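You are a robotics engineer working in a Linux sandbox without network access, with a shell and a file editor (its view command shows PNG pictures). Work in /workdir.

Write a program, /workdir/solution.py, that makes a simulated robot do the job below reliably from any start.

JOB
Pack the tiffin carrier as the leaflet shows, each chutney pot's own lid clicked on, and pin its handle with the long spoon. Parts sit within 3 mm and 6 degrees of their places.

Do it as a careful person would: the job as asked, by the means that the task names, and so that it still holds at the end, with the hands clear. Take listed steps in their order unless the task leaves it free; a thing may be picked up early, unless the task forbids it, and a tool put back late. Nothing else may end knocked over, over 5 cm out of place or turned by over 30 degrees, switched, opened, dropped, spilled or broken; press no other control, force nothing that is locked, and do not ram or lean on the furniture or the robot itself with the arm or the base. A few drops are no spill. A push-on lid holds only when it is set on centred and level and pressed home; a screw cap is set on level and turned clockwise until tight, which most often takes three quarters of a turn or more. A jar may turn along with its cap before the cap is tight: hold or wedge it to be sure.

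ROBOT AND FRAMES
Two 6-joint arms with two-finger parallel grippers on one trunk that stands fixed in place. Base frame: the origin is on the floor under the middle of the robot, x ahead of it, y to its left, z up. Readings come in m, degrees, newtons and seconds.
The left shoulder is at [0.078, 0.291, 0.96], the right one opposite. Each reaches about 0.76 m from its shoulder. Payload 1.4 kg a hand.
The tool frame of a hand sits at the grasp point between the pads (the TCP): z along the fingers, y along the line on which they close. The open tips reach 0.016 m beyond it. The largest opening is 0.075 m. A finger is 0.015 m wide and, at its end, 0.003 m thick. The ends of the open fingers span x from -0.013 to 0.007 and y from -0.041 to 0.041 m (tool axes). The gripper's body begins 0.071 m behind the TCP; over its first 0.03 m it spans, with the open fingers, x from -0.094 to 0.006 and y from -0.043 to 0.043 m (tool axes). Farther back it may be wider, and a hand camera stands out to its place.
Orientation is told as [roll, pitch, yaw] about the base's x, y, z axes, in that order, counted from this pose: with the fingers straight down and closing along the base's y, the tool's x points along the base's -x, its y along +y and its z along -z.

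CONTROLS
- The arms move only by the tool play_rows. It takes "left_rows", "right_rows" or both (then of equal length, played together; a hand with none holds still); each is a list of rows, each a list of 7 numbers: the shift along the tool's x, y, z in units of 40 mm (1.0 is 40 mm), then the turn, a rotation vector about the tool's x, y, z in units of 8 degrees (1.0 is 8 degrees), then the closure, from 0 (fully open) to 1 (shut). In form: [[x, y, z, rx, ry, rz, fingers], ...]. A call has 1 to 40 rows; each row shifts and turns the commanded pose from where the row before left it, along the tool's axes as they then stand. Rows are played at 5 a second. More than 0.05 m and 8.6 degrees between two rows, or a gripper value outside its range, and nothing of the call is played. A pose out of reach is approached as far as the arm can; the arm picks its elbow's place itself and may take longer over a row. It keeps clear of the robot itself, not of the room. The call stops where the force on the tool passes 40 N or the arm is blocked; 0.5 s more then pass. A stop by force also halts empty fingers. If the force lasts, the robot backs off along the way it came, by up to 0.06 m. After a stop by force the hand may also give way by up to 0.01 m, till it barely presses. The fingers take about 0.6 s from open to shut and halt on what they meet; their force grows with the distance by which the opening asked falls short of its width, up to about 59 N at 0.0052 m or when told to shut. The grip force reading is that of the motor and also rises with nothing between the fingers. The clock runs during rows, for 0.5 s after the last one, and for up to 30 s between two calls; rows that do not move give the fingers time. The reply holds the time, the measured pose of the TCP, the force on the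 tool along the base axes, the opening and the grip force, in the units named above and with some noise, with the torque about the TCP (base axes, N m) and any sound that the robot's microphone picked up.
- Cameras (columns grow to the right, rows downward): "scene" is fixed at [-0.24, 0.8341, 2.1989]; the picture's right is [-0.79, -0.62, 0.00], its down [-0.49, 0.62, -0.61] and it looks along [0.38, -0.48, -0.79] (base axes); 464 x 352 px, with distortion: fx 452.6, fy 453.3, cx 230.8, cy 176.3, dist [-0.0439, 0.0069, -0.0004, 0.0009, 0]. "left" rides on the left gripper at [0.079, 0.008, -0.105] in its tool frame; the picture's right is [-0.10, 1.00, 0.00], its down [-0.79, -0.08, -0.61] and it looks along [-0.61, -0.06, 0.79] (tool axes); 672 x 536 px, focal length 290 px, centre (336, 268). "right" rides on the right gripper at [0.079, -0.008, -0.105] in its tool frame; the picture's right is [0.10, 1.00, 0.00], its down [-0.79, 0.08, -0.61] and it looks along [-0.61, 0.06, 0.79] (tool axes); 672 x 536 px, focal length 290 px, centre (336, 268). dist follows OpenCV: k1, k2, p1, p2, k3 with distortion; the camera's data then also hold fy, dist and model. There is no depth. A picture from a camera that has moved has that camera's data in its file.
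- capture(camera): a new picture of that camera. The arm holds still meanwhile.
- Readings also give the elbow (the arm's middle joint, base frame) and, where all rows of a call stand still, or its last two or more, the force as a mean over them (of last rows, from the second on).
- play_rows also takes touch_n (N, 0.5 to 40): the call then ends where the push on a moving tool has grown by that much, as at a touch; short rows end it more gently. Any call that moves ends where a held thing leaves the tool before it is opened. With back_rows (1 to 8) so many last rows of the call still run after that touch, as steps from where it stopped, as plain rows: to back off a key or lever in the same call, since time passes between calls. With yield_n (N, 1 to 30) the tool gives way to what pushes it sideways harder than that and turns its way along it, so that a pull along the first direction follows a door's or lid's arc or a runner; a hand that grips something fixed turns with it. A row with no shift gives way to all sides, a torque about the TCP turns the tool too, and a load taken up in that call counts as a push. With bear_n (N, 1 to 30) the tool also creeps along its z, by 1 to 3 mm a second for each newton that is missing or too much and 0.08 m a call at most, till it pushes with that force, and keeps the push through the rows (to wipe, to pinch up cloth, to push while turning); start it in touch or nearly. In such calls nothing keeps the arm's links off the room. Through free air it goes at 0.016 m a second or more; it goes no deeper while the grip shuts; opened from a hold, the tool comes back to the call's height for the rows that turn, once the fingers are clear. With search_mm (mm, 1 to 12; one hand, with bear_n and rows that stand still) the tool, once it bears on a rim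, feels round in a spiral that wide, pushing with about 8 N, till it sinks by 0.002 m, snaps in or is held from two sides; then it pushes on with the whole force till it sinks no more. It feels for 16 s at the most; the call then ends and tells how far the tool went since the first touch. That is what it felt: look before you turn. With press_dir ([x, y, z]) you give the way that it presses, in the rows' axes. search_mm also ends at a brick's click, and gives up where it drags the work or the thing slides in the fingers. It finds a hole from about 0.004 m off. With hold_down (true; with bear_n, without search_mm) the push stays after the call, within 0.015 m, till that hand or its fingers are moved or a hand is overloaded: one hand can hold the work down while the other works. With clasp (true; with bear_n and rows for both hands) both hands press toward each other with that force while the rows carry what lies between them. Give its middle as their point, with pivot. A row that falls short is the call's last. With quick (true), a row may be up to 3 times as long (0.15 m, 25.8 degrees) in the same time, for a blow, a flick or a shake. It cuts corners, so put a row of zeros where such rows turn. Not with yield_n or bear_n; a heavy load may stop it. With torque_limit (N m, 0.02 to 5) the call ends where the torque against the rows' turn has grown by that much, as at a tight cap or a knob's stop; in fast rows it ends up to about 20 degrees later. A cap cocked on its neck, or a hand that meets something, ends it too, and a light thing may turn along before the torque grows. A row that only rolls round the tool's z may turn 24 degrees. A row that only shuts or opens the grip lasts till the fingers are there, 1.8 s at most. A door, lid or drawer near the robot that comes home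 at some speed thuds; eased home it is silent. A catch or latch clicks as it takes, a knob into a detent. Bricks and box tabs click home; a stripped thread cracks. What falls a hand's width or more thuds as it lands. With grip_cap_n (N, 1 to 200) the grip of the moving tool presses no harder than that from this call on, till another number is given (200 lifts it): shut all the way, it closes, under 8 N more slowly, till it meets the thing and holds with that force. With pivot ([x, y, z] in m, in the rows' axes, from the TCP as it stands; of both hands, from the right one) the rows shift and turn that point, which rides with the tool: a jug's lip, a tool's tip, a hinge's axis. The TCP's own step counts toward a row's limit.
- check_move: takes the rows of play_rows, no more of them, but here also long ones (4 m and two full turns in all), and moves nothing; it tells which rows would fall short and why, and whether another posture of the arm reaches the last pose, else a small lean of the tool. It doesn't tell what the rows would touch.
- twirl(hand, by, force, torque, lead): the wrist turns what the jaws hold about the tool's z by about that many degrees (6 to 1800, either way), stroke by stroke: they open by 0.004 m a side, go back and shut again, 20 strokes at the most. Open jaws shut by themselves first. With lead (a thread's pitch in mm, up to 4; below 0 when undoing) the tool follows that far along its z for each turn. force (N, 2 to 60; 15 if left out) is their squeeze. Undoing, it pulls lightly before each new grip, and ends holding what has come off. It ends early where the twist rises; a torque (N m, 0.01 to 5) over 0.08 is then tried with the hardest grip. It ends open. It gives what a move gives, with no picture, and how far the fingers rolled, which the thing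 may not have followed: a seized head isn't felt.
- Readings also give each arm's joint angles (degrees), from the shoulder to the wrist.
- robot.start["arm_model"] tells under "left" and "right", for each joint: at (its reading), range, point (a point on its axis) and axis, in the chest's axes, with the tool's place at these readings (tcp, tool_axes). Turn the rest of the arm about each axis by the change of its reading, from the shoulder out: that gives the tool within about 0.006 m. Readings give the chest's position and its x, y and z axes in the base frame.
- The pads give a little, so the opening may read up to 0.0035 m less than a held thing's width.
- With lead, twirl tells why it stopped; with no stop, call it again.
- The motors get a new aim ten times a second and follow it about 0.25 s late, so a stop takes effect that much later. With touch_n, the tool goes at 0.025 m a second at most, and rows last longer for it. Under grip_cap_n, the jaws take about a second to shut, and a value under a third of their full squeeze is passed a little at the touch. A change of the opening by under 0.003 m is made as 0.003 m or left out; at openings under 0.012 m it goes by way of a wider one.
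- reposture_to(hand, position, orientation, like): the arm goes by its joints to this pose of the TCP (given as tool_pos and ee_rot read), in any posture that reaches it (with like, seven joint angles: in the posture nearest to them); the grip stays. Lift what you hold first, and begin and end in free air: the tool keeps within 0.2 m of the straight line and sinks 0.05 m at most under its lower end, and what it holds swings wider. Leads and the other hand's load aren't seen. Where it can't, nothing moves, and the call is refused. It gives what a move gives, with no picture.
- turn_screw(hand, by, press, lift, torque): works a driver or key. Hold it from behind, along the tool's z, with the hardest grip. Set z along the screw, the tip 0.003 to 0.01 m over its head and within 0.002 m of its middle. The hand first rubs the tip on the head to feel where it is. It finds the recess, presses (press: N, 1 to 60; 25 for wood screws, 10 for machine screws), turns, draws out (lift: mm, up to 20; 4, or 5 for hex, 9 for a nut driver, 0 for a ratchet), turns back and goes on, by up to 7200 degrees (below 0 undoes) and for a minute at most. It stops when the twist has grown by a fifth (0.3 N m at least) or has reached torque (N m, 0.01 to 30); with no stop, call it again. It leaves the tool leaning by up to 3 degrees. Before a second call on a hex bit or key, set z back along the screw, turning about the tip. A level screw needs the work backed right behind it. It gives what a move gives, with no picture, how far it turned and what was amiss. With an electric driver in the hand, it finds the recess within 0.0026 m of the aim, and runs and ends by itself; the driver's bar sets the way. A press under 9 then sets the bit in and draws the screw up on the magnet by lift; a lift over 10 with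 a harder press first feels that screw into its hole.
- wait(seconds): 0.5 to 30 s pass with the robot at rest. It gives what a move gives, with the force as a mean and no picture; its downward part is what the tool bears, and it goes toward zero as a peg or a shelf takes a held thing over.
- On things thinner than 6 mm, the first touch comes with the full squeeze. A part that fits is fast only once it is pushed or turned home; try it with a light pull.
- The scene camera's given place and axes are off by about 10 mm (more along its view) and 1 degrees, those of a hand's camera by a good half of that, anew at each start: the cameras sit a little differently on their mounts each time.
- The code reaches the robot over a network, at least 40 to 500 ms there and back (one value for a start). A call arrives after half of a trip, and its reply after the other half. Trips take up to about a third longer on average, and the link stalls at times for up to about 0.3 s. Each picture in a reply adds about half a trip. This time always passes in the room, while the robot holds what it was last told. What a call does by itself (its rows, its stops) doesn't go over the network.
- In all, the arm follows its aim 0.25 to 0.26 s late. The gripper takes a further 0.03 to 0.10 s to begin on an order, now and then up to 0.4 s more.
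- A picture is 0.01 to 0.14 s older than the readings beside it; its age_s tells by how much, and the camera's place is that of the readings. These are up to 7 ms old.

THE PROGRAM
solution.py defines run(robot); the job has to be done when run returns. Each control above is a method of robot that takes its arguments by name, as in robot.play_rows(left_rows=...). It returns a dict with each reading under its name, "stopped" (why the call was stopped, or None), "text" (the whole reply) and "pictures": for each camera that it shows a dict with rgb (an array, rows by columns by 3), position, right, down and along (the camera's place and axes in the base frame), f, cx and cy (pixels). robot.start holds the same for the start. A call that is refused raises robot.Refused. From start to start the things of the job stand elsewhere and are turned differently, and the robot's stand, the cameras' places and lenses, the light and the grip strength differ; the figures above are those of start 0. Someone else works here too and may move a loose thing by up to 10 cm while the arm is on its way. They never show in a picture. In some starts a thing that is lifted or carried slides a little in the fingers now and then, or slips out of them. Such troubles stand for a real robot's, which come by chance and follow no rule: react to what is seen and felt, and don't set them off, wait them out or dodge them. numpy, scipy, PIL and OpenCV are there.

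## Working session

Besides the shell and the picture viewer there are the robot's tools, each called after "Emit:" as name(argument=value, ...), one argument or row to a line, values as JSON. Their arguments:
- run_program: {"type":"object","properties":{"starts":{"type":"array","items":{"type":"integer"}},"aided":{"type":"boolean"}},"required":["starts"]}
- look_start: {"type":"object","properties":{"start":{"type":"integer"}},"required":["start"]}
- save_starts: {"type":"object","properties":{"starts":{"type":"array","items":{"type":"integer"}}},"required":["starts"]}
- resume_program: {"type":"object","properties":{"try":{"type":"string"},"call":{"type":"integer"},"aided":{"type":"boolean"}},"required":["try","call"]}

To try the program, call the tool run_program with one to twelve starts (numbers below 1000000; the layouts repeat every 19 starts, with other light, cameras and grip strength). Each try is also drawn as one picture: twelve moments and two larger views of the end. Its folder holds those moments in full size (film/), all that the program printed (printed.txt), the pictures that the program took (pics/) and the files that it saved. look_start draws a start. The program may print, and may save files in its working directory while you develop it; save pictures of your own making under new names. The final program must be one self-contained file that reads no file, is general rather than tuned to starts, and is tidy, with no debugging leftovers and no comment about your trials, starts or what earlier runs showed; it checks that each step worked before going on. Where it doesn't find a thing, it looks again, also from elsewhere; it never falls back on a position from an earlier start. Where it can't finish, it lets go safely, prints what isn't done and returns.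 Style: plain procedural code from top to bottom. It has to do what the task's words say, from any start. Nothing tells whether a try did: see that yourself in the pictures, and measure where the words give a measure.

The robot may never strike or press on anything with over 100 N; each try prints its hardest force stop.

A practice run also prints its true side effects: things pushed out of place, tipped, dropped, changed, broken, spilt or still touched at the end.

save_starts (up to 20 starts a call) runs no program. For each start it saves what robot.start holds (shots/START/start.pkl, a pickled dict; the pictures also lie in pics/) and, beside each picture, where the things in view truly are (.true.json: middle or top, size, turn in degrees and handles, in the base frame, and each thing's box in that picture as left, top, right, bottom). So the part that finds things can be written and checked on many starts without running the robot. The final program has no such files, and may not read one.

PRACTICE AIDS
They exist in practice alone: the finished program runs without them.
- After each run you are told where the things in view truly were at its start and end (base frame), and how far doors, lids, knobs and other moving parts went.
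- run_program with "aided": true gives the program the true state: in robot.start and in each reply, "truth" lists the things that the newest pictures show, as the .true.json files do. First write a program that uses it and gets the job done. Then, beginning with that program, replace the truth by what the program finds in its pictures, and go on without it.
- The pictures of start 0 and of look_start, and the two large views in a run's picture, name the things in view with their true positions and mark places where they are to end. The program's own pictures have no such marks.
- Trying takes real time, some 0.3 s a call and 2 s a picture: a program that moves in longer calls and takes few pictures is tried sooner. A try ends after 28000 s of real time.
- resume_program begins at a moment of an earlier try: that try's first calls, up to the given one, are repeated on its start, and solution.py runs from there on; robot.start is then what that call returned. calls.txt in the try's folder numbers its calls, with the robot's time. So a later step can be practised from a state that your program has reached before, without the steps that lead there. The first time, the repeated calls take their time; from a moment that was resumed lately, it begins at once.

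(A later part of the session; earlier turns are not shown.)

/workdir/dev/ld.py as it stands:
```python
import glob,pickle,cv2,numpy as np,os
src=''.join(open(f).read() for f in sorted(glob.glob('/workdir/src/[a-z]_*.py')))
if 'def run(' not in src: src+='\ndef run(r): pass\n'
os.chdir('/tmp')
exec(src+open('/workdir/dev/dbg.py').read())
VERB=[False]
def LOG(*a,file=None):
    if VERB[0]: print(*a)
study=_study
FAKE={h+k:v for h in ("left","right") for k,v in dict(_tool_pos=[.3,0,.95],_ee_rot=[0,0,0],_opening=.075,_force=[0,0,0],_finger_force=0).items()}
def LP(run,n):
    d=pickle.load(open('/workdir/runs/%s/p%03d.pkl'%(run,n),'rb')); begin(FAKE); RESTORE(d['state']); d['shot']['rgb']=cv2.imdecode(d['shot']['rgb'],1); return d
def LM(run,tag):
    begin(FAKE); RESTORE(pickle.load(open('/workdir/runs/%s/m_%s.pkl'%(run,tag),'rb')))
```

```bash
cd /workdir; cat src/h_job.py
```

```text
# ---------------------------------------------------------------- taking and placing

FEELING = np.array([[0, 0, 0], [0, 0, 0], [1.2, 0, 1.2], [-1.2, 0, -1.2], [0, 1.2, 2.4], [0, -1.2, -2.4]])


def watch(robot, hand, name):
    """Takes a picture to learn where the thing is now, and gives the move up if anything has been moved."""
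    if not look(robot, hand, name):
        raise RuntimeError(f"something was moved during the work on the {name}")


def gripping(hand, width):
    return max(0.8, 0.8 * width - 2) < arms[hand]["opening"] < width + 4


def note_grip(hand, name, hold):
    """From now on the thing, centred by the fingers, moves with the hand."""
    frames[name].setdefault(("home", not roll_of(name)), where(name))
    centring = pose(-(inv(where(hand)) @ where(name) @ hold)[1, 3] * where(hand)[:3, 1])
    put(name, centring @ where(name), [1, 0.3, 0.7, 1.5, 2, 2], hand, where(hand) @ pose(10 * Z))
    arms[hand].update(holds=name, bears=style_of(name)["weight"])


def note_release(hand, base, spot):
    """The thing has come down from where it was let go, and from now on moves with the base."""
    name = arms[hand]["holds"]
    off = inv(where(base) @ spot) @ where(name)
    tilt = 100 / sum(frames[name]["size"][:2])
    spread = [1.5, 1.5, 2, tilt, tilt, 1] if base and len(style_of(name)["stops"]) > 1 else [2, 2, 0.3, 0.3, 0.3, 2]
    put(name, where(base) @ spot @ nudge(np.r_[off[:2, 3], 0, 0, 0, yaw_of(off)]), spread, base)
    arms[hand].update(holds=None, bears=0)


def cocked(name):
    """Whether a thing rests with one side on the rim that it should have sunk past."""
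    return 2 * frames[name]["size"][0] * norm(where(name)[2, :2]) > 3.3


def stops_ahead(name):
    """If a thing is already on the line that leads to its place: the stops that it has yet to be lined up at."""
    if name not in PLACES:
        return []
    (base, offset), style = PLACES[name], style_of(name)
    off = (inv(where(base)) @ where(name))[:3, 3] - offset
    along = off @ style["axis"]
    if norm(off - along * style["axis"]) > 12 or not -15 < along < style["stops"][0] + 10:
        return []
    return style["stops"][max(0, sum(stop > along + 2 for stop in style["stops"]) - 1):]


def take(robot, hand, name, hold):
    """Grips a thing with the tool at this pose of its frame, and lifts it into the open unless it is nearly in place."""
    style = style_of(name)
    room = hand_gap(hand, (where(name) @ hold)[None], style["width"], obstacles(hand, [name]))[0].clip(4, style["gape"])
    opening = style["width"] + room
    grip(robot, hand, opening)
    way = inv(where(name)) @ way_out(hand, where(name) @ hold)
    travel(robot, hand, where(name) @ way[-1])
    watch(robot, hand, name)
    frames[name]["failed"].append((where(name) @ hold)[:3, 1])
    follow(robot, hand, where(name) @ way[:3:-1])
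    if room < 12:
        watch(robot, hand, name)
        settle(robot, hand, where(name) @ way[3], (1, 1, 3))
    slide(robot, hand, where(name) @ hold)
    watch(robot, hand, name)
    settle(robot, hand, where(name) @ hold, (1.1, 1.1, 1.1))
    grip(robot, hand, 0, style["force"])
    if not gripping(hand, style["width"]):
        grip(robot, hand, opening)
        forget(name)
        raise RuntimeError(f"the fingers missed the {name}")
    note_grip(hand, name, hold)
    if not stops_ahead(name):
        follow(robot, hand, where(hand) @ inv(hold) @ way[1:])
        look(robot, hand)
    LOG("in hand", name, (inv(where(hand)) @ where(name) @ hold)[:3, 3], turn_of(inv(where(hand)) @ where(name) @ hold))  #D


def take_over(robot, hand, name, hold, width):
    """Grips what the other hand holds, with the tool at this pose of its frame; the other hand then opens."""
    for _ in range(3):
        for _ in range(2):
            look(robot, hand)
            settle(robot, hand, where(name) @ hold, (1, 1, 1))
        grip(robot, hand, 0)
        if gripping(hand, width):
            note_grip(hand, name, hold)
            arms[OTHER[hand]].update(holds=None, bears=0)
            return grip(robot, OTHER[hand], 48)
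        grip(robot, hand, 48)
    raise RuntimeError(f"the {hand} hand cannot take the {name} over")


def set_right(robot, name):
    """The left hand takes the end of a rolled thing and turns it upright between the opened fingers of the right one."""
    grip(robot, "left", 48)
    T, end = choose_meeting(name)
    rolls = rolled(name, -roll_of(name) * eased(50))
    hold = inv(where(name) @ rolls[-1]) @ where("right") @ pose((GRIPS[name]["depth"] - style_of(name)["depth"]) * Z)
    travel(robot, "right", T)
    look(robot, "right")
    travel(robot, "left", where(name) @ end @ pose(-50 * Z))
    take_over(robot, "left", name, end, style_of(name)["end"][2])
    follow(robot, "left", where(name) @ rolls @ inv(where(name)) @ where("left"))
    look(robot, "left")
    take_over(robot, "right", name, hold, style_of(name)["width"])
    slide(robot, "left", where("left") @ pose(-50 * Z))
    rest(robot, "left")
    look(robot, "right")


def place(robot, hand, base, spot):
    """Brings what the hand holds to a spot of the base's frame, lining it up by sight before each narrow passage."""
    name = arms[hand]["holds"]
    style, near = (style_of(name), stops_ahead(name)) if base else (USUAL, [])
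    stops, watchers = pose(np.outer(near or style["stops"], style["axis"])), [hand, OTHER[hand]] if style["views"] else [hand]
    options, troubles = releases(hand, name, where(base) @ spot, (inv(where(name)) @ where(hand))[None])
    if base and not near and troubles.min() > 1.4:
        raise RuntimeError(f"the {name} has to be gripped in another way")
    if near:
        troubles += norm(turn_of(inv(where(name)) @ where(base) @ spot @ options) / 15, axis=1)**2
    LOG("release", name, turn_of(options[troubles.argmin()]).round(), "%.2f" % troubles.min(), near)  #D

    def tool(T):
        return where(base) @ spot @ T @ options[troubles.argmin()] @ inv(where(name)) @ where(hand)

    def line_up(stop):
        for watcher in watchers:
            watch(robot, watcher, name)
        ends = apply(inv(where(hand)) @ where(name), grid(np.array([-1, 1]) * frames[name]["size"][1], [0], [8]))
        settle(robot, hand, tool(stop), 0.75 + 0.7 * np.abs(spin(where(base), style["axis"])), ends)
        CHECK(robot, "lined up", name)  #D

    if not near:
        if style["entry"]:
            way = line(stops[0], pose(style["entry"]), np.r_[0, 0, np.linspace(0, 1, 14)])
        else:
            way = inv(where(base) @ spot) @ way_out(hand, tool(stops[0])) @ inv(tool(pose())) @ where(base) @ spot
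        travel(robot, hand, tool(way[-1]))
    for ahead, *view in style["views"]:
        target = (where(base) @ spot @ pose(ahead * style["axis"]))[:3, 3]
        travel(robot, OTHER[hand], viewpoint(OTHER[hand], target, *view, arm_cloud(hand, tool(stops[:1 if ahead > 50 else None]))))
        watch(robot, OTHER[hand], name)
    if near:
        slide(robot, hand, pose(Z * max(0, (tool(stops[0]) - where(hand))[2, 3])) @ where(hand), 2.5, free=False)
        slide(robot, hand, tool(stops[0]), 2.5)
    else:
        watch(robot, hand, name)
        CHECK(None, "top", name)  #D
        if distance(where(hand), tool(way[-1])) > 15:
            raise RuntimeError(f"the {name} is not where it was carried to")
        follow(robot, hand, tool(way[:1:-1]), free=False)
    if not base:
        slide(robot, hand, tool(stops[1]), 2.5, free=False)
        slide(robot, hand, where(hand), free=False)
        return
    line_up(stops[0])
    for k in range(1, len(stops)):
        for attempt, shift in enumerate(pose(FEELING * (1 - style["axis"]))):
            if attempt or k > 1:
                line_up(shift @ stops[k - 1])
            slide(robot, hand, tool(shift @ stops[k]), 2.5, free=False)
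            lag = (where(hand) - tool(stops[k]))[:3, 3] @ spin(where(base), style["axis"])
            LOG("lag %.1f" % lag, stops[k][:3, 3], (where(hand) - tool(stops[k]))[:3, 3])  #D
            if lag < 2.5:
                break
            slide(robot, hand, tool(shift @ stops[k - 1]), 2.5, free=False)
        else:
            raise RuntimeError(f"the {name} does not go in")


def back_out(robot, hand):
    way = way_out(hand, where(hand))[1:]
    if reach(hand, way[0]) > 0:
        follow(robot, hand, way[reach(hand, way) > 0])


def let_go(robot, hand, base, spot):
    """Opens the fingers as far as there is room and draws the hand up into the open."""
    name = arms[hand]["holds"]  #D
    width = style_of(arms[hand]["holds"])["width"]
    room = hand_gap(hand, where(hand)[None], width, obstacles(hand))[0]
    grip(robot, hand, width + np.clip(room, 3, 14))
    note_release(hand, base, spot)
    CHECK(robot, "opened", name)  #D
    back_out(robot, hand)


def press(robot, hand, name):
    """Presses a cap in its middle, harder and harder, till it clicks."""
    grip(robot, hand, 14)
    options = where(name) @ pose(9.4 * Z, facing(*grid(range(0, 360, 10), [0, 10, 20]).T)) @ pose(-16 * Z)
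    T = inv(where(name)) @ options[np.argmin(trouble(hand, options, name, 80) + options[:, 2, 2])]
    way = inv(where(name)) @ way_out(hand, where(name) @ T)
    travel(robot, hand, where(name) @ way[-1])
    follow(robot, hand, where(name) @ way[:2:-1])
    watch(robot, hand, name)
    settle(robot, hand, where(name) @ pose(4 * Z) @ T, (1.2, 1.2, 2))
    T = where(name) @ T
    slide(robot, hand, T, 2, free=False)
    for force in range(4, 33, 4):
        reply = follow(robot, hand, np.array([T] * 3), False, np.linspace(force - 3, force, 3))
        LOG("press", force, (where(hand) - T)[:3, 3], arms[hand]["force"])  #D
        if any(sound in str(reply.get("heard")) for sound in ("snap", "click")):
            pot, offset = PLACES[name]
            frames[pot]["kind"] = "closed pot"
            put(name, where(pot) @ pose(offset), [0.2] * 6, pot)
            break
    follow(robot, hand, np.array([T] * 8), False, np.linspace(force, 0, 8))
    unsettle(frames[name]["on"], 0.4)
    back_out(robot, hand)


def inspect_layer(robot, hand, name):
    """Looks at a small thing and its neighbours from above. The shading of an idli draws the fit of its edges
    aside in the steel pan, so those near their places are measured by the sharpness of their outline."""
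    layer = [other for other in THINGS if frames[other]["on"] == "carrier" and not style_of(other)["views"]
             and where(other)[2, 3] > where(name)[2, 3] - 32]
    shifts = grid(*[np.arange(-6, 6.1, 0.5)] * 2, [0])
    scores = {other: np.zeros(len(shifts)) for other in layer if other in IDLIS}
    for other in layer:
        unsettle(other, 0.25)
    for heading in (-50, 0):
        travel(robot, hand, viewpoint(hand, np.r_[where("carrier")[:2, 3], where(name)[2, 3]], heading, 0, 240, 0.15))
        look(robot, hand, name, *layer)
        for idli in scores:
            scores[idli] += sharpness(arms[hand]["picture"], idli, where("carrier") @ pose(PLACES[idli][1] + shifts))
    for idli, score in scores.items():
        fitted = (inv(where("carrier")) @ where(idli))[:3, 3] - PLACES[idli][1]
        if norm(fitted) < 5 and not frames[idli]["lost"] and not frames["carrier"]["lost"]:
            weights = np.exp(score - dot(shifts - fitted, shifts - fitted) / 25)
            put(idli, where("carrier") @ pose(PLACES[idli][1] + weights @ shifts / weights.sum()), [0.2] * 6, "carrier")


def inspect_bowl(robot, hand):
    """Notes which side of the spoon is up. Its outline is alike either way, but the shading of its bowl,
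    which is hollow side up when first seen, is reversed once it has landed upside down."""
    disc, shading = np.r_[ring(11, 0), ring(7, 0)][:, :3], []
    for heading in 20, -60:
        travel(robot, hand, viewpoint(hand, apply(where("spoon"), [BOWL])[0], heading, 5, 220))
        watch(robot, hand, "spoon")
        picture, points = arms[hand]["picture"], apply(where("spoon"), [BOWL]) + [disc, -disc]
        light = picture["light"][pixel(picture, project(picture, apply(inv(where((hand, "camera"))), points)))]
        shading.extend(light[0] - light[1])
    LOG("MISHAP shading %.2f rms %.2f" % (np.corrcoef(frames["spoon"].get("shading", shading), shading)[0, 1], np.std(shading)), [t['tilt'] for t in DEV['truth'] or [] if 'spoon' in t['name']])  #D
    if np.dot(frames["spoon"].setdefault("shading", shading), shading) * where("spoon")[2, 2] < 0:
        put("spoon", where("spoon") @ rolled("spoon", 180), [1.5, 1, 1, 0.5, 0.5, 0.5])


def inspect(robot, hand, name):
    """Looks at a thing that was just packed, at a large one from both sides."""
    look(robot, hand, name)
    if style_of(name)["views"]:
        look(robot, OTHER[hand], name)
        LOG("tilt", name, np.degrees(norm(where(name)[2, :2])).round(1), "z", (inv(where("carrier")) @ where(name))[2, 3].round(1))  #D
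        if name != "spoon" and not cocked(name):
            fix(name, [2, 3, 4])
    else:
        inspect_layer(robot, hand, name)
    CHECK(None, "inspected", name)  #D


# ---------------------------------------------------------------- the job

MOST_TRIES = 10


def free_hand(robot, hand):
    """Clears up after a mishap: notes what has slipped out, backs into the open and puts what is still held
    down where it came from, or as much nearer as the arm needs."""
    name = arms[hand]["holds"]
    if name:
        grip(robot, hand, 0, style_of(name)["force"])
    if name and not gripping(hand, style_of(name)["width"]):
        put(name, nudge(np.r_[where(name)[:2, 3], TRAY, 0, 0, yaw_of(where(name))]), [1] * 6)
        forget(name)
        arms[hand].update(holds=None, bears=0)
        name = None
    if name and stops_ahead(name):
        (base, offset), style = PLACES[name], style_of(name)
        if frames[name]["kind"].startswith("packed"):
            return let_go(robot, hand, base, pose(offset))
        axis, first = spin(where(base), style["axis"]), where(base) @ pose(offset + style["stops"][0] * style["axis"])
        slide(robot, hand, pose(axis * ((first - where(name))[:3, 3] @ axis)) @ where(hand), 2.5, free=False)
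    if clearance(hand, where(hand)[None], obstacles(hand))[0] < 10:
        back_out(robot, hand)
    if name:
        rest(robot, OTHER[hand])
        spots = pose(np.outer(range(0, -101, -20), X)) @ frames[name]["home", not roll_of(name)]
        holds = (inv(where(name)) @ where(hand))[None]
        spot = min(spots, key=lambda spot: max(100, releases(hand, name, spot, holds)[1].min()))
        place(robot, hand, None, spot)
        let_go(robot, hand, None, spot)


def do_step(robot, name, base, spot):
    hand = "right" if name in ON_TRAY["right"] else "left"
    for side in SIDE:
        free_hand(robot, side)
    for thing in "carrier", base, name:
        if thing and frames[thing]["lost"]:
            return seek(robot, hand, thing)
    rest(robot, OTHER[hand])
    if "packed " + (kind := name.split()[-1]) in GRIPS:
        frames[name]["kind"] = "packed " + kind
        if not (frames[name]["on"] and stops_ahead(name)):
            frames[name]["kind"] = kind
    sunk = (inv(where(base)) @ where(name))[:3, 2] * [1, 1, 0]
    aim = spot @ pose(-1.2 * sunk / length(sunk)) if frames[name]["on"] and cocked(name) else spot
    if frames[name]["kind"] == "spoon":
        inspect_bowl(robot, hand)
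    take(robot, hand, name, choose_grip(hand, name, where(base) @ spot))
    if roll_of(name):
        set_right(robot, name)
    place(robot, hand, base, aim)
    let_go(robot, hand, base, spot)
    if frames[name]["kind"] == "cap":
        watch(robot, hand, name)
        LOG("tilt", name, np.degrees(norm(where(name)[2, :2])).round(1), "z", (inv(where(base)) @ where(name))[:3, 3].round(1))  #D
        if not cocked(name):
            press(robot, hand, name)
    if base:
        inspect(robot, hand, base if frames[base]["kind"] == "closed pot" else name)
    else:
        look(robot, hand)
    MARK(name)  #D


def in_place(name, base, spot, tries):
    """Whether a thing was last seen at its spot, with a margin that shrinks from try to try. A cap has to have clicked."""
    frame, off = frames[name], inv(where(base) @ spot) @ where(name)
    if frame["lost"] or frame["on"] != base:
        return False
    if name == "carrier":
        return norm(off[:3, 3]) < 30 and abs(yaw_of(off)) < 10
    if frame["kind"] == "cap":
        return frames[base]["kind"] == "closed pot"
    if frame["kind"] == "pot" and any(frames[other]["on"] == name for other in THINGS):
        return True
    slack = (2.3 if frame["kind"] in ("tier", "lid", "handle") else 1.35) + 0.2 * tries
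    return norm(off[:3, 3] * [1, 1, 0.3]) < min(3, slack) and not cocked(name)


def steps_left(steps, tries):
    """The things that are not in place, leaving out what has been checked and then covered."""
    names = list(steps)
    covered = max([0] + [k for k, name in enumerate(names) if style_of(name)["views"] and frames[name]["on"] == "carrier"])
    return [name for name in names[covered:] if not in_place(name, *steps[name], tries[name])]


def pack(robot, steps):
    """Does the first step that is left, again and again, till none is or one keeps failing."""
    tries = dict.fromkeys(steps, 0)
    while (left := steps_left(steps, tries)) and tries[left[0]] < MOST_TRIES:
        tries[left[0]] += 1
        LOG("STEP", left[0], tries[left[0]])  #D
        with mishaps_noted(robot):
            do_step(robot, left[0], *steps[left[0]])
    return left


def run(robot):
    begin(robot.start)
    survey(robot)
    gap = (middle_of("right") + middle_of("left"))[1] / 2 + 15
    handy = nudge(np.array([middle_of("right")[0] - 88, np.clip(0, gap - 25, gap + 25), TABLE, 0, 0, -80]))
    frames["carrier"]["handy"] = handy; MARK("surveyed")  #D
    left = pack(robot, {"carrier": (None, handy), **{name: (base, pose(offset)) for name, (base, offset) in PLACES.items()}})
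    for hand in 3 * list(SIDE):
        with mishaps_noted(robot):
            free_hand(robot, hand)
            rest(robot, hand)
    print("Not in place: " + ", ".join(left) if left else "The carrier is packed and pinned.")
```

```bash
cd /workdir; cat src/f_survey.py
```

```text
# ---------------------------------------------------------------- looking around


def unsettle(name, share):
    """Lets a thing have been pushed, or have slid down and swung in the fingers, by this share of a few mm."""
    hand = frames[name]["on"]
    if hand in SIDE:
        pads = where(hand) @ pose(10 * Z)
        swing = 5 if sum(frames[name]["size"][:2]) > 30 else 2
        loosen(name, share * np.array([1.2, 0.3, 1.2, 1, swing, 1.5]), pads)
        loosen(name, share * np.array([0, 0, 4, 0, 0, 0]), pose(pads[:3, 3]))
    else:
        loosen(name, share * np.array([3, 3, 0.3, 0.3, 0.3, 2]))


def track(picture, name):
    """Fits a thing that may have moved a little; it counts as moved where, with its load, it then fits clearly better."""
    edges = with_load(picture, name)
    unmoved = fit(picture, name, edges, need=2)
    if unmoved is None:
        return None
    unsettle(name, 0.05)
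    need, cov = max(unmoved + 0.07 + 3.5 / len(edges), 0.52), belief["cov"]
    del DEBUG[-1:]  #D
    glimpsed = len(edges) < min(0.3 * len(frames[name]["edges"]), 80)
    nearby = unmoved > 0.45 or frames[name]["on"] in SIDE and frames[name]["size"][2] < 30
    for amount in [] if need > 0.88 or glimpsed else [1] if nearby else [1, 3, 5]:
        belief["cov"] = cov.copy()
        unsettle(name, amount)
        if (share := fit(picture, name, edges, need)) >= need:
            LOG("  MOVED", name, "%.2f" % unmoved, amount)  #D
            return share
        del DEBUG[-1:]  #D
    belief["cov"] = cov
    fit(picture, name, in_sight(picture, name))
    return unmoved


def study(hand, shot, watched=()):
    """Fits the fingers and all known things to a picture, plain shapes first; notes in it what share of each was found."""
    picture = arms[hand]["picture"] = prepare(hand, shot)
    opening = arms[hand]["opening"]
    if opening > 40 and not arms[hand]["holds"]:
        frames[hand]["edges"] = np.concatenate([wire(corners, 0 * Z, step=2.5) for corners in fingers(hand, opening)])
        fit(picture, hand, frames[hand]["edges"], 0.6)
    mask_hands(picture)
    eye = where((hand, "camera"))[:3, 3]
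    ranges = {name: norm(where(name)[:3, 3] - eye) for name in THINGS if frames[name]["known"]}
    order = sorted(ranges, key=lambda name: (frames[name]["on"] is not None, name in watched, len(frames[name]["edges"]) > 300, ranges[name]))
    picture["shares"] = {name: track(picture, name) if name in watched else fit(picture, name, in_sight(picture, name))
                         for name in order if ranges[name] < 450}
    return picture


def find_again(picture, name):
    """Searches the trays and the table round the last place of a thing that was moved."""
    last, steps = where(name), np.arange(-110, 111, 5.0)
    yaws = yaw_of(last) + np.arange(-30, 31, 6) if frames[name]["size"][1] else [0]
    return find(picture, name, grid(last[0, 3] + steps, last[1, 3] + steps, [TABLE + 2], [0], [0], yaws), (5, 5, 2.5, 1, 1, 4))


def look(robot, hand, *names):
    """Takes a picture in which the named things, the carrier and whatever is held may have moved a little.
    Things that are gone from their places are searched for; returns whether none was."""
    watched = [other for other in THINGS if other in (*names, "carrier") or frames[other]["on"] in SIDE]
    picture, calm = study(hand, robot.capture(camera=hand)["pictures"][hand], watched), True
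    for other, share in picture["shares"].items():
        frame = frames[other]
        least = 0.25 + 0.1 * len(frame["failed"])
        if share is not None and share > 0.47:
            frame["lost"] = False
        elif share is not None and share < least and not rides_on(other, SIDE) and (calm and other in watched or frame["on"] is None):
            frame["lost"] |= len(with_load(picture, other)) > min(0.5 * len(frame["edges"]), 100)
        if frame["lost"]:
            calm &= not find_again(picture, other) and other not in watched
            LOG("  LOST", other, "still" if frame["lost"] else "found", where(other)[:3, 3], max([d[1] for d in DEBUG] + [0])); DEBUG.clear()  #D
    return calm


def searching_view(robot, hand):
    """A picture in which the known things have lost their colour along their outlines, and the pose it was taken from."""
    picture = study(hand, robot.capture(camera=hand)["pictures"][hand], ["carrier"])
    camera = where((hand, "camera"))
    for name, share in picture["shares"].items():
        if share and share > 0.47 and not frames[name]["lost"]:
            for place, across in zip(*outline(picture, in_sight(picture, name), inv(camera) @ where(name))[2:]):
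                cv2.circle(picture["tint"], np.int32(place - 2 * across + 0.5), 3, 0, -1)
    return picture, camera


def likely_spots(views, name, middle, sizes, lying=np.eye(4)):
    """The spots within these sizes of the middle one at which several views agree best on a thing that lies so, and how well."""
    def laid(spots):
        return np.c_[(nudge(spots) @ lying)[:, :3, 3], turn_of(nudge(spots) @ lying)]

    spots = middle + chance.uniform(-1, 1, (80000 if sizes[5] else 20000, 6)) * sizes
    for blur in 6, 5, 4, 3, 2.5, 2, 2, 1.5:
        spots = vacant(name, spots[norm(spots[:, 3:5] - middle[3:5], axis=1) <= 2.7 * sizes[3]])
        scores = np.mean([likeness(*view, name, laid(spots), blur) for view in views], 0)
        best = spots[np.argsort(-scores)[:int(8 * blur**2)]]
        spots = np.concatenate([best, *(best + chance.normal(0, blur / 10, (15, len(best), 6)) * np.minimum(sizes, [5, 5, 5, 30, 30, 6]))])
    return laid(best), scores.max(initial=0)


def find_fallen(views, name, middle, size, floors):
    """Searches several views for a thing round the middle: level on a floor within so many mm of its height,
    unless it fits clearly better askew or on top of something. The handle may lie on its side."""
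    radius, half, _ = frames[name]["size"]
    tilt, (yaw, swing) = 500 / (radius + half), (yaw_of(where(name)), 85) if half else (0, 0)
    level, level_score = likely_spots(views, name, np.r_[middle, 0, 0, yaw], [size, size, floors, 0, 0, swing])
    askew, askew_score = likely_spots(views, name, np.r_[middle + 15 * Z, 0, 0, yaw], [size, size, 25, tilt, tilt, swing])
    LOG("  scores %.2f %.2f" % (level_score, askew_score), level[:1], askew[:1])  #D
    if name == "handle":
        lying, lying_score = likely_spots(views, name, np.r_[middle + 24 * Z, 0, 0, 0], [size, size, 6, 5, 5, 180], pose(R=turn(94 * X)))
        LOG("  lying %.2f" % lying_score, lying[:1])  #D
        if lying_score > max(0.3, level_score, askew_score):
            return find(views[-1][0], name, lying, [2] * 6)
    if level_score > max(0.3, 0.78 * askew_score):
        return find(views[-1][0], name, level, (1, 1, 0.3 + floors, 0.5, 0.5, 2), 0.5)
    return askew_score > 0.33 and find(views[-1][0], name, askew, (2, 2, 2, tilt / 4, tilt / 4, 2), 0.6)


def seek(robot, hand, name):
    """Looks for a lost thing from several sides: round its last place, in the carrier's top pan and all over the table."""
    last = np.r_[where(name)[:2, 3], TABLE + 2]
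    floor = max((where(pan)[:3, 3] for pan in ["carrier", *TIERS, "lid"] if rides_on(pan, ["carrier"])), key=lambda p: p[2]) + FLOOR * Z
    regions = [(hand, last, 140, 2)]
    if name != "carrier":
        regions.insert(int(norm((last - floor)[:2]) > 65), (hand, floor, 65, 0))
    regions += [(side, np.array([x, y * SIDE[side], TABLE + 2]), 140, 2) for side in (hand, OTHER[hand]) for y in (100, 370) for x in (400, 600)]
    for side, middle, size, floors in regions:
        rest(robot, OTHER[side])
        grip(robot, side, OPEN)
        views = []
        for heading in chance.normal([35, -70, 0, -35], 8):
            travel(robot, side, viewpoint(side, middle, heading, 5 * floors, 200 + size, 0.25))
            views.append(searching_view(robot, side))
            if len(views) > 2 and find_fallen(views, name, middle, size, floors):
                LOG("  SOUGHT", name, where(name)[:3, 3], turn_of(where(name)), frames[name]["on"], DEBUG[-1]); DEBUG.clear()  #D
                CHECK(None, "found", name)  #D
                return
    raise RuntimeError(f"the {name} cannot be found")


def search_tray(picture):
    """Looks for the carrier and for those things of this hand's tray that are not known yet."""
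    hand = picture["hand"]
    for name in ON_TRAY[hand]:
        if not frames[name]["known"]:
            yaws = range(-100, -79, 5) if name in ("spoon", "handle") else [0]
            spots = grid(range(-180, 201, 5), range(-280, 281, 5), [TRAY], [0], [0], yaws)
            find(picture, name, spots + np.pad(middle_of(hand)[:2], (0, 4)))
    if not frames["carrier"]["known"]:
        find(picture, "carrier", grid(range(430, 650, 5), range(-180, 180, 5), [TABLE], [0.0], [0], range(-132, -50, 6)))


def middle_of(hand):
    places = [where(name)[:3, 3] for name in ON_TRAY[hand] if frames[name]["known"]]
    return np.mean(places, 0) if places else np.array([500, 280 * SIDE[hand], TRAY])


def let_drift():
    """Lets the right arm, with the things that it has found, be shifted as a whole against the left one."""
    A = np.zeros((len(belief["mean"]), 2))
    A[arms["right"]["base"]] = np.eye(3, 2)
    for name in ["carrier", *ON_TRAY["right"]]:
        if frames[name]["known"]:
            A[frames[name]["slot"]] = inv(twists(where(name)))[:, :2]
    belief["cov"] += 10**2 * A @ A.T


def survey(robot):
    """Finds all things and calibrates both arms by looking at them from many sides."""
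    views, prior = [], belief["cov"].copy()
    doubts = dict.fromkeys(THINGS, 0)
    for hand in "right", "left":
        for target, heading, lean, away in [(None, 0, 0, 0), (hand, 0, 5, 330), (hand, 15, 10, 300), (hand, 45, 5, 270), (hand, 0, 35, 260),
                                            (hand, -40, 20, 270), (hand, -70, 10, 260), ("carrier", -35, 25, 290), ("carrier", -65, 35, 280)]:
            with mishaps_noted(robot):
                if target == hand:
                    travel(robot, hand, viewpoint(hand, middle_of(hand), heading, lean, away, 0.4))
                elif target and frames[target]["known"]:
                    travel(robot, hand, viewpoint(hand, where(target)[:3, 3] + 60 * Z, heading, lean, away))
                elif not target:
                    travel(robot, hand, pose([400, 280 * SIDE[hand], 965], facing(0, 0)))
            shot = robot.capture(camera=hand)["pictures"][hand]
            views.append((hand, arms[hand]["q"], arms[hand]["play"], shot))
            picture = study(hand, shot)
            for name, share in picture["shares"].items():
                if share is not None:
                    doubts[name] += 1 if share < 0.47 else -0.5
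                    if doubts[name] >= 1:
                        forget(name)
                        doubts[name] = 0
            search_tray(picture)
        with mishaps_noted(robot):
            rest(robot, hand)
        let_drift()
    belief["cov"] = prior
    for name in THINGS:
        if frames[name]["known"]:
            T = where(name)
            put(name, nudge(np.r_[T[:2, 3], TABLE if name == "carrier" else TRAY, 0, 0, yaw_of(T)]), [6, 6, 0.2, 0.2, 0.2, 4])
    let_drift()
    for hand, q, side, shot in views + [(hand, arm["q"], arm["play"], None) for hand, arm in arms.items()]:
        note_joints(hand, q)
        arms[hand]["play"] = side
        if shot:
            study(hand, shot)
    for name in THINGS:
        if not frames[name]["known"]:
            middle = np.mean([middle_of(hand) for hand in SIDE if name not in ON_TRAY[OTHER[hand]]], 0)
            put(name, nudge(np.r_[middle, 0, 0, -90]), [1] * 6)
            forget(name)
```

```bash
cd /workdir; grep -n "def find\b" -B2 -A40 src/d_seeing.py; cat dev/ed.py; cat dev/x5.py; cat dev/t48.py
```

```text
195-
196-
197:def find(picture, name, spots, spread=(6, 6, 0.2, 0.2, 0.2, 4), need=0.7):
198-    """Searches the picture for a thing near any of the spots. Of a plain shape, more has to show."""
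199-    frame, spots = frames[name], vacant(name, spots)
200-    before = dict(frame), {key: value.copy() for key, value in belief.items()}
201-    scores = likeness(picture, where((picture["hand"], "camera")), name, spots)
202-    plain = len(frame["edges"]) < 300
203-    need, best = need + 0.08 * (name == "spoon") if plain else 0.55, None
204-    for _ in range(min(8, len(spots))):
205-        spot = spots[np.argmax(scores)]
206-        scores[norm(spots - spot, axis=1) < 15 + frame["size"][1] / 3] = 0
207-        put(name, nudge(spot), spread)
208-        edges = with_load(picture, name)
209-        share = (fit(picture, name, edges, need=2, tint=0.4) or 0) * min(1, (1.25 if plain else 3) * len(edges) / len(frame["edges"]))
210-        if share > need:
211-            need, best = share, spot
212-    if best is not None:
213-        packed = name != "carrier" and not frames["carrier"]["lost"] and norm(best[:2] - where("carrier")[:2, 3]) < 60
214-        put(name, nudge(best), spread, "carrier" if packed else None)
215-        if fit(picture, name, with_load(picture, name), need - 0.05) >= need - 0.05:
216-            return True
217-    frame.update(before[0])
218-    belief.update(before[1])
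219-    return False
220-
221-
222-DEBUG = []  #D
def sub(f,a,b):
    f='/workdir/src/'+f if '/' not in f else f
    s=open(f).read(); assert s.count(a)==1,(f,a,s.count(a)); open(f,'w').write(s.replace(a,b))
def cut(f,a,b,new):
    f='/workdir/src/'+f if '/' not in f else f
    s=open(f).read(); i=s.index(a); j=s.index(b,i+1) if b else len(s); open(f,'w').write(s[:i]+new+s[j:])
def S(f,a,b):
    import glob; sub(glob.glob('/workdir/src/%s_*.py'%f)[0],a,b)


# experiment: handle tipped over, spoon dropped and turned over
DROP = {}
_place = place
def place(robot, hand, base, spot):
    name = arms[hand]['holds']
    if base and DROP.get(name) and not stops_ahead(name):
        how, shift, angle = DROP[name].pop(0)
        start = where(hand)
        if how == 'flip':
            put(name, where(name) @ rolled(name, 180), [1] * 6, hand); set_right(robot, name)
        start = DROP.setdefault('start ' + name, start); about = pose(start[:3, 3])
        for share in 1, .7, .4, 0:
            T = pose(shift) @ about @ pose(R=turn(share * angle * where(name)[:3, 0] * (how == 'tip'))) @ inv(about) @ start
            if reach(hand, T) > 1: break
        travel(robot, hand, T)
        LOG('MISHAP forced', how, name, (where(name)[:3, 3] - [0, 0, 740]).round())
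        grip(robot, hand, style_of(name)['width'] + 40); CHECK(robot, 'dropped', name)
        LOG('MISHAP lies', [(t['centre'], t['tilt']) for t in DEV['truth'] if KIND.get(t['name'], '?') == name])
        raise RuntimeError('dropped')
    return _place(robot, hand, base, spot)
_run0 = run
def run(robot):
    g = np.random.default_rng(int(abs(sum(robot.start['left_tool_pos']) * 1e4 + robot.start['right_tool_pos'][1] * 1e6)))
    s = g.choice([-1, 1])
    DROP['handle'] = [('tip', [g.uniform(-70, -20), g.uniform(-30, 50), 25], s * 45), ('tip', [g.uniform(-70, -20), g.uniform(-30, 50), 25], -s * 45)]
    DROP['spoon'] = [('drop', [g.uniform(0, 35), g.uniform(-30, 30), 5], 0), ('flip', [g.uniform(0, 15), g.uniform(-30, 30), 5], 0)][::g.choice([-1, 1])]
    for name in [*IDLIS, *VADAS, 'red pot', 'green pot', 'red cap', 'green cap']:
        if name not in IDLIS + VADAS: PLACES.pop(name)
    _run0(robot)
_in_place = in_place
def in_place(name, base, spot, tries):
    return _in_place(name, base, spot, tries) or name in IDLIS + VADAS and frames[name]['on'] == 'carrier'
def inspect_layer(*a): pass
from t29 import *
for r,ns in ('030_start119',(124,125,126)),('030_start119',(124,125,126,127)),('030_start119',(164,165,166)),('030_start126',(115,116,117)),('030_start126',(115,116,117,118)),('030_start126',(135,136,137)),('029_start121',(127,128,129)),('029_start122',(138,139,140)),('029_start122',(182,183,184)):
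    print(r[-3:],JS(r,'handle',ns,False), [d[1:] for d in DEBUG[-9:] if d[0]=='handle'][:3], apply(where('handle'),[[0,0,33]]).round())
```

```bash
cd /workdir/dev; cat t29.py; time python3 t48.py 2>&1 | cut -c1-260 | tail -40
```

```text
from ld import *
import sys,ld,time,re
# t29.py : replays the searches of a run
def JS(run,name,ns,pan):
    views=[]
    for n in ns:
        d=LP(run,n); T0=where(name); forget(name)
        Rb=type('R',(),dict(capture=lambda camera: dict(pictures={camera:d['shot']}))); views.append(searching_view(Rb,d['hand']))
    floor=max((where(p)[:3,3] for p in ["carrier",*TIERS,"lid"] if rides_on(p,["carrier"])),key=lambda p:p[2])+FLOOR*Z; S=[]; ld.LOG=lambda *a,**k: S.append(a[0]); DEBUG.clear(); t=time.time()
    ok=find_fallen(views,name,*((floor,65,0) if pan else (np.r_[T0[:2,3],742],140,2))); T=where(name); c=(inv(where('carrier'))@T@pose(CZ[frames[name]['kind']]*Z))[:3,3]-CZ[frames[name]['kind']]*Z
    return '%s %s %s %s t%.0f %.0fs'%(ok,S[-1],DEBUG[-1][1] if DEBUG else '',c.round(1),np.degrees(np.arccos(T[2,2])),time.time()-t)
if __name__=='__main__':
  for run in sorted(glob.glob('/workdir/runs/%s*'%sys.argv[1])):
    pics=[]
    for l in open(run+'/log.txt'):
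        if m:=re.match(r'\d+ pic (\d+)',l): pics.append(int(m[1]))
        if m:=re.match(r'\d+ STEP (.*) \d+',l): name=m[1]; pics=[]
        if m:=re.match(r'\d+ CHECK found \w+ true\((\S+) (\S+) (\S+) (\S+)\)',l): print(run[-2:],SHORT(name),m.groups(),JS(run.split('/')[-1],name,pics[-3:],np.hypot(float(m[1]),float(m[2]))<65),flush=True)
  if len(sys.argv)>2:
    for ns in (146,147,148),(155,156,157): print(JS('021_start39','second vada',ns,False))
119 False   lying 0.52 0.63 [305.2 223.2   4.5] t0 11s [(0.64, 1.3, 7), (0.63, 1.3, 7), (0.63, 1.1, 7)] [[ 671. -267.  777.]]
119 False   lying 0.53 0.65 [305.2 223.2   4.5] t0 15s [(0.65, 1.4, 7), (0.65, 1.4, 7), (0.65, 1.3, 7)] [[ 671. -267.  777.]]
119 False   lying 0.53 0.58 [306.3 222.    4.9] t0 12s [(0.57, 0.9, 7), (0.58, 0.7, 7), (0.58, 0.7, 7)] [[ 671. -267.  777.]]
126 False   lying 0.57 0.69 [297.5 146.7   4.2] t0 12s [(0.68, 1.4, 8), (0.69, 0.7, 8), (0.69, 0.7, 8)] [[ 594. -227.  777.]]
126 False   lying 0.55 0.68 [297.5 146.7   4.3] t0 15s [(0.69, 0.8, 8), (0.69, 0.6, 8), (0.68, 0.7, 8)] [[ 594. -227.  777.]]
126 False   lying 0.62 0.68 [315.  211.6  -8.2] t95 12s [(0.69, 0.7, 7), (0.68, 0.9, 7), (0.68, 0.9, 7)] [[ 662. -233.  764.]]
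121 False   lying 0.57 0.67 [184.6  25.8   4. ] t0 12s [(0.67, 1.6, 9), (0.67, 1.6, 9), (0.67, 1.6, 9)] [[ 460. -143.  777.]]
122 False   lying 0.30 0.39 [ 8.8 78.7  4. ] t0 11s [(0.39, 0.9, 8), (0.39, 1.0, 8), (0.39, 1.0, 8)] [[464.  30. 777.]]
122 False   lying 0.38 0.4 [ 8.6 78.5  4.1] t0 11s [(0.41, 0.9, 8), (0.41, 0.7, 8), (0.4, 0.7, 8)] [[464.  30. 777.]]
real	2m4.032s
user	2m6.514s
sys	0m0.413s
```

```bash
cd /workdir; cat src/b_shapes.py
```

```text
# ---------------------------------------------------------------- the shapes of the things


def wire(corners, across=Z, thickness=0, rounding=(0, 0, 0), step=4):
    """Samples along a plate's edge: place, direction, outward side, half thickness and radii of rounding."""
    corners, rows = np.asarray(corners, float), []
    for a, b in zip(corners, corners[1:]):
        along, n = (b - a) / norm(b - a), max(1, round(norm(b - a) / step))
        rows += [np.r_[a + (b - a) * (k + 0.5) / n, along, np.cross(along, across), across * thickness / 2, rounding]
                 for k in range(n)]
    return np.array(rows)


def ring(radius, z, thickness=0, rounding=0, squash=1):
    """Samples round a level circle; a radius below zero makes it the edge of a hole."""
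    n = 36 if abs(radius) < 40 else 90
    a = np.linspace(0, 2 * np.pi * np.sign(radius), n + 1)
    r = (radius - rounding) / np.cos(np.pi / n)
    return wire(np.c_[r * np.cos(a), r * np.sin(a), z + 0 * a], Z, thickness, rounding * np.array([1, 1, squash]), np.inf)


def both_ends(edges):
    return np.r_[edges, edges * ([-1, -1, 1] * 5)]


def slotted(x, y, low, high, slot_y, slot_low, slot_high, thickness):
    """The edges of two standing plates, at x and opposite, with a slot through each."""
    plate = [[x, y, low], [x, y, high], [x, -y, high], [x, -y, low]]
    slot = [[x, slot_y, slot_low], [x, -slot_y, slot_low], [x, -slot_y, slot_high], [x, slot_y, slot_high]]
    return both_ends(np.r_[wire(plate, X, thickness), wire(slot + slot[:1], X, thickness)])


def flanks(a, b, radius):
    """The two sides of a cylinder whose axis runs from a to b."""
    return wire([a, b, a], 0 * Z, 0, [radius] * 3)


def pan(low, floor):
    return np.r_[ring(68.1, 45.2), ring(-64.6, 45.2), ring(67.2, low), ring(-floor, 3.3)[::2], flanks(10 * Z, 40 * Z, 67.2)]


def handle_edges():
    a = np.radians(np.linspace(90, 36, 5))
    quarter = np.r_[17 * np.c_[np.cos(a), np.sin(a)], [[59, 10], [59, 17.6], [77.5, 17.6], [77.5, 15.2], [68.4, 15.2]]]
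    quarter = np.c_[quarter, np.full(len(quarter), 1.9)]
    return np.r_[both_ends(wire(np.r_[quarter * [1, -1, 1], quarter[::-1]], Z, 3.8)), ring(-11.1, 1.9, 3.8)[::2],
                 slotted(65.6, 13.1, 6, 65.8, 7.9, 22.8, 31.1, 2.8), flanks([-60, 0, 57.4], [60, 0, 57.4], 7.1)]


def spoon_edges():
    a = np.linspace(-2.6, 2.6, 25)
    stem = np.array([[64, 5.9, 12], [-103, 5.9, 12], [-108.7, 2.8, 12]])
    return np.r_[wire(np.r_[stem, stem[::-1] * [1, -1, 1]], Z, 2.85),
                 wire(np.c_[87.3 + 22 * np.cos(a), 15.7 * np.sin(a), np.full(len(a), 13.6)])]


def fingers(hand, opening):
    """The corners of both fingers' outlines as the hand's camera sees them, in the tool frame."""
    tip = [[7, 7.5, -11.2], [6.8, 2.8, 16], [7, 0, 16], [-6.3, 0.1, 16], [-36, 0.1, -31]]
    plain = [[-16, 24.8, -61.2], [7, 25, -61.2], [7, 25, -53.2]]
    racked = [[-16, 25.4, -68.1], [4.3, 25.4, -68.1], [6.7, 23.8, -49.2]]
    return [(np.array(root + tip) + Y * opening / 2) * [1, side * SIDE[hand], 1]
            for root, side in ((plain, -1), (racked, 1))]


PAN = [(64.5, 67, 6, 45), (0, 66.5, -3, 2)]
SHAPES = {
    "carrier": dict(edges=np.r_[pan(3, 66.5), slotted(71.55, 13, 48, 173, 7.9, 156.7, 164.9, 2.7)], tubes=PAN,
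                    boxes=[(x, -13, 20, x + 3, 13, 157) for x in (-73, 70)]),
    "tier": dict(edges=pan(5, 61.8), tubes=PAN + [(62, 67, 0, 7)]),
    "lid": dict(edges=np.r_[ring(67.6, 7, 3.7), ring(9.7, 25, 0, 2)[::2], ring(9.7, 9.2)[::2], flanks(11 * Z, 24 * Z, 9.7)],
                tubes=[(0, 67.5, 5, 9), (0, 9.5, 7, 26)]),
    "handle": dict(edges=handle_edges(), boxes=[(-68, -10, 0, -12, 10, 3.8), (12, -10, 0, 68, 10, 3.8)]
                   + [(-64, -y, 57.4 - z, 64, y, 57.4 + z) for y, z in ((5.6, 5.6), (7.5, 2.3))]
                   + [(x, -13, low, x + 3, 13, high) for x in (-67, 64) for low, high in ((3, 22), (32, 66))]),
    "spoon": dict(edges=spoon_edges(), boxes=[(-104, -6, 10.5, 65, 6, 13.5)]),
    "pot": dict(edges=np.r_[ring(22.1, 25.4, 0, 0.4), ring(-18.25, 25.4, 0, 0.4), ring(21.15, 3.3, 0, 3.3), flanks(4 * Z, 24 * Z, 21.15)],
                tubes=[(18.5, 21, 4, 25.5), (0, 19, 0, 15)]),
    "cap": dict(edges=ring(25.25, 4.7, 8.9, 0.3), tubes=[(0, 25.2, 0, 9.4)]),
    "idli": dict(edges=ring(23.05, 9.6, 0, 13, 0.73), tubes=[(0, 20.5, 4.5, 14.7)]),
    "vada": dict(edges=ring(26.15, 9.95, 0, 9.8), tubes=[(0, 23.5, 3.5, 16.5)]),
}
SIZES = dict(carrier=(68, 6, 173), tier=(68, 0, 46), lid=(68, 0, 27), handle=(17, 64, 66), spoon=(8, 102, 15),  # radius, half length, height
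             pot=(22, 0, 26), cap=(25.5, 0, 10), idli=(23, 0, 20), vada=(26, 0, 21))


def cloud(edges, tubes=(), boxes=()):
    """Points all over a shape, for the hands to keep clear of."""
    parts = [edges[edges[:, 6:9].any(1), :3]]
    for inner, outer, low, high in tubes:
        radii, heights = np.arange(outer + 1, inner, -15), np.linspace(high, low, 2 + int(high - low) // 15)
        parts += [ring(r, z)[::1 if z == high else 3, :3] for r in radii for z in heights]
    for box in boxes:
        parts.append(grid(*(np.linspace(a, b, 2 + int(b - a) // 8) for a, b in zip(box[:3], box[3:]))))
    return np.concatenate(parts)


STEEL, RED, GREEN, BROWN = (0.34, 0.34), (0.59, 0.22), (0.25, 0.48), (0.5, 0.33)
IDLIS = [nth + " idli" for nth in ("first", "second", "third", "fourth")]
VADAS = [nth + " vada" for nth in ("first", "second", "third")]
TIERS = ["first tier", "second tier"]
ON_TRAY = {"left": {"green pot": GREEN, "red pot": RED, "green cap": GREEN, "red cap": RED,
                    **dict.fromkeys(TIERS + ["lid"], STEEL)},
           "right": {**dict.fromkeys(VADAS, BROWN), **dict.fromkeys(IDLIS + ["spoon", "handle"], STEEL)}}
THINGS = {**ON_TRAY["left"], **ON_TRAY["right"], "carrier": STEEL}
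TABLE, TRAY, RIM = 740, 744, 754
PITCH, FLOOR = 41, 3.7  # of the stacked pans
BOWL = (87.3, 0, 12)  # in the spoon's frame
```

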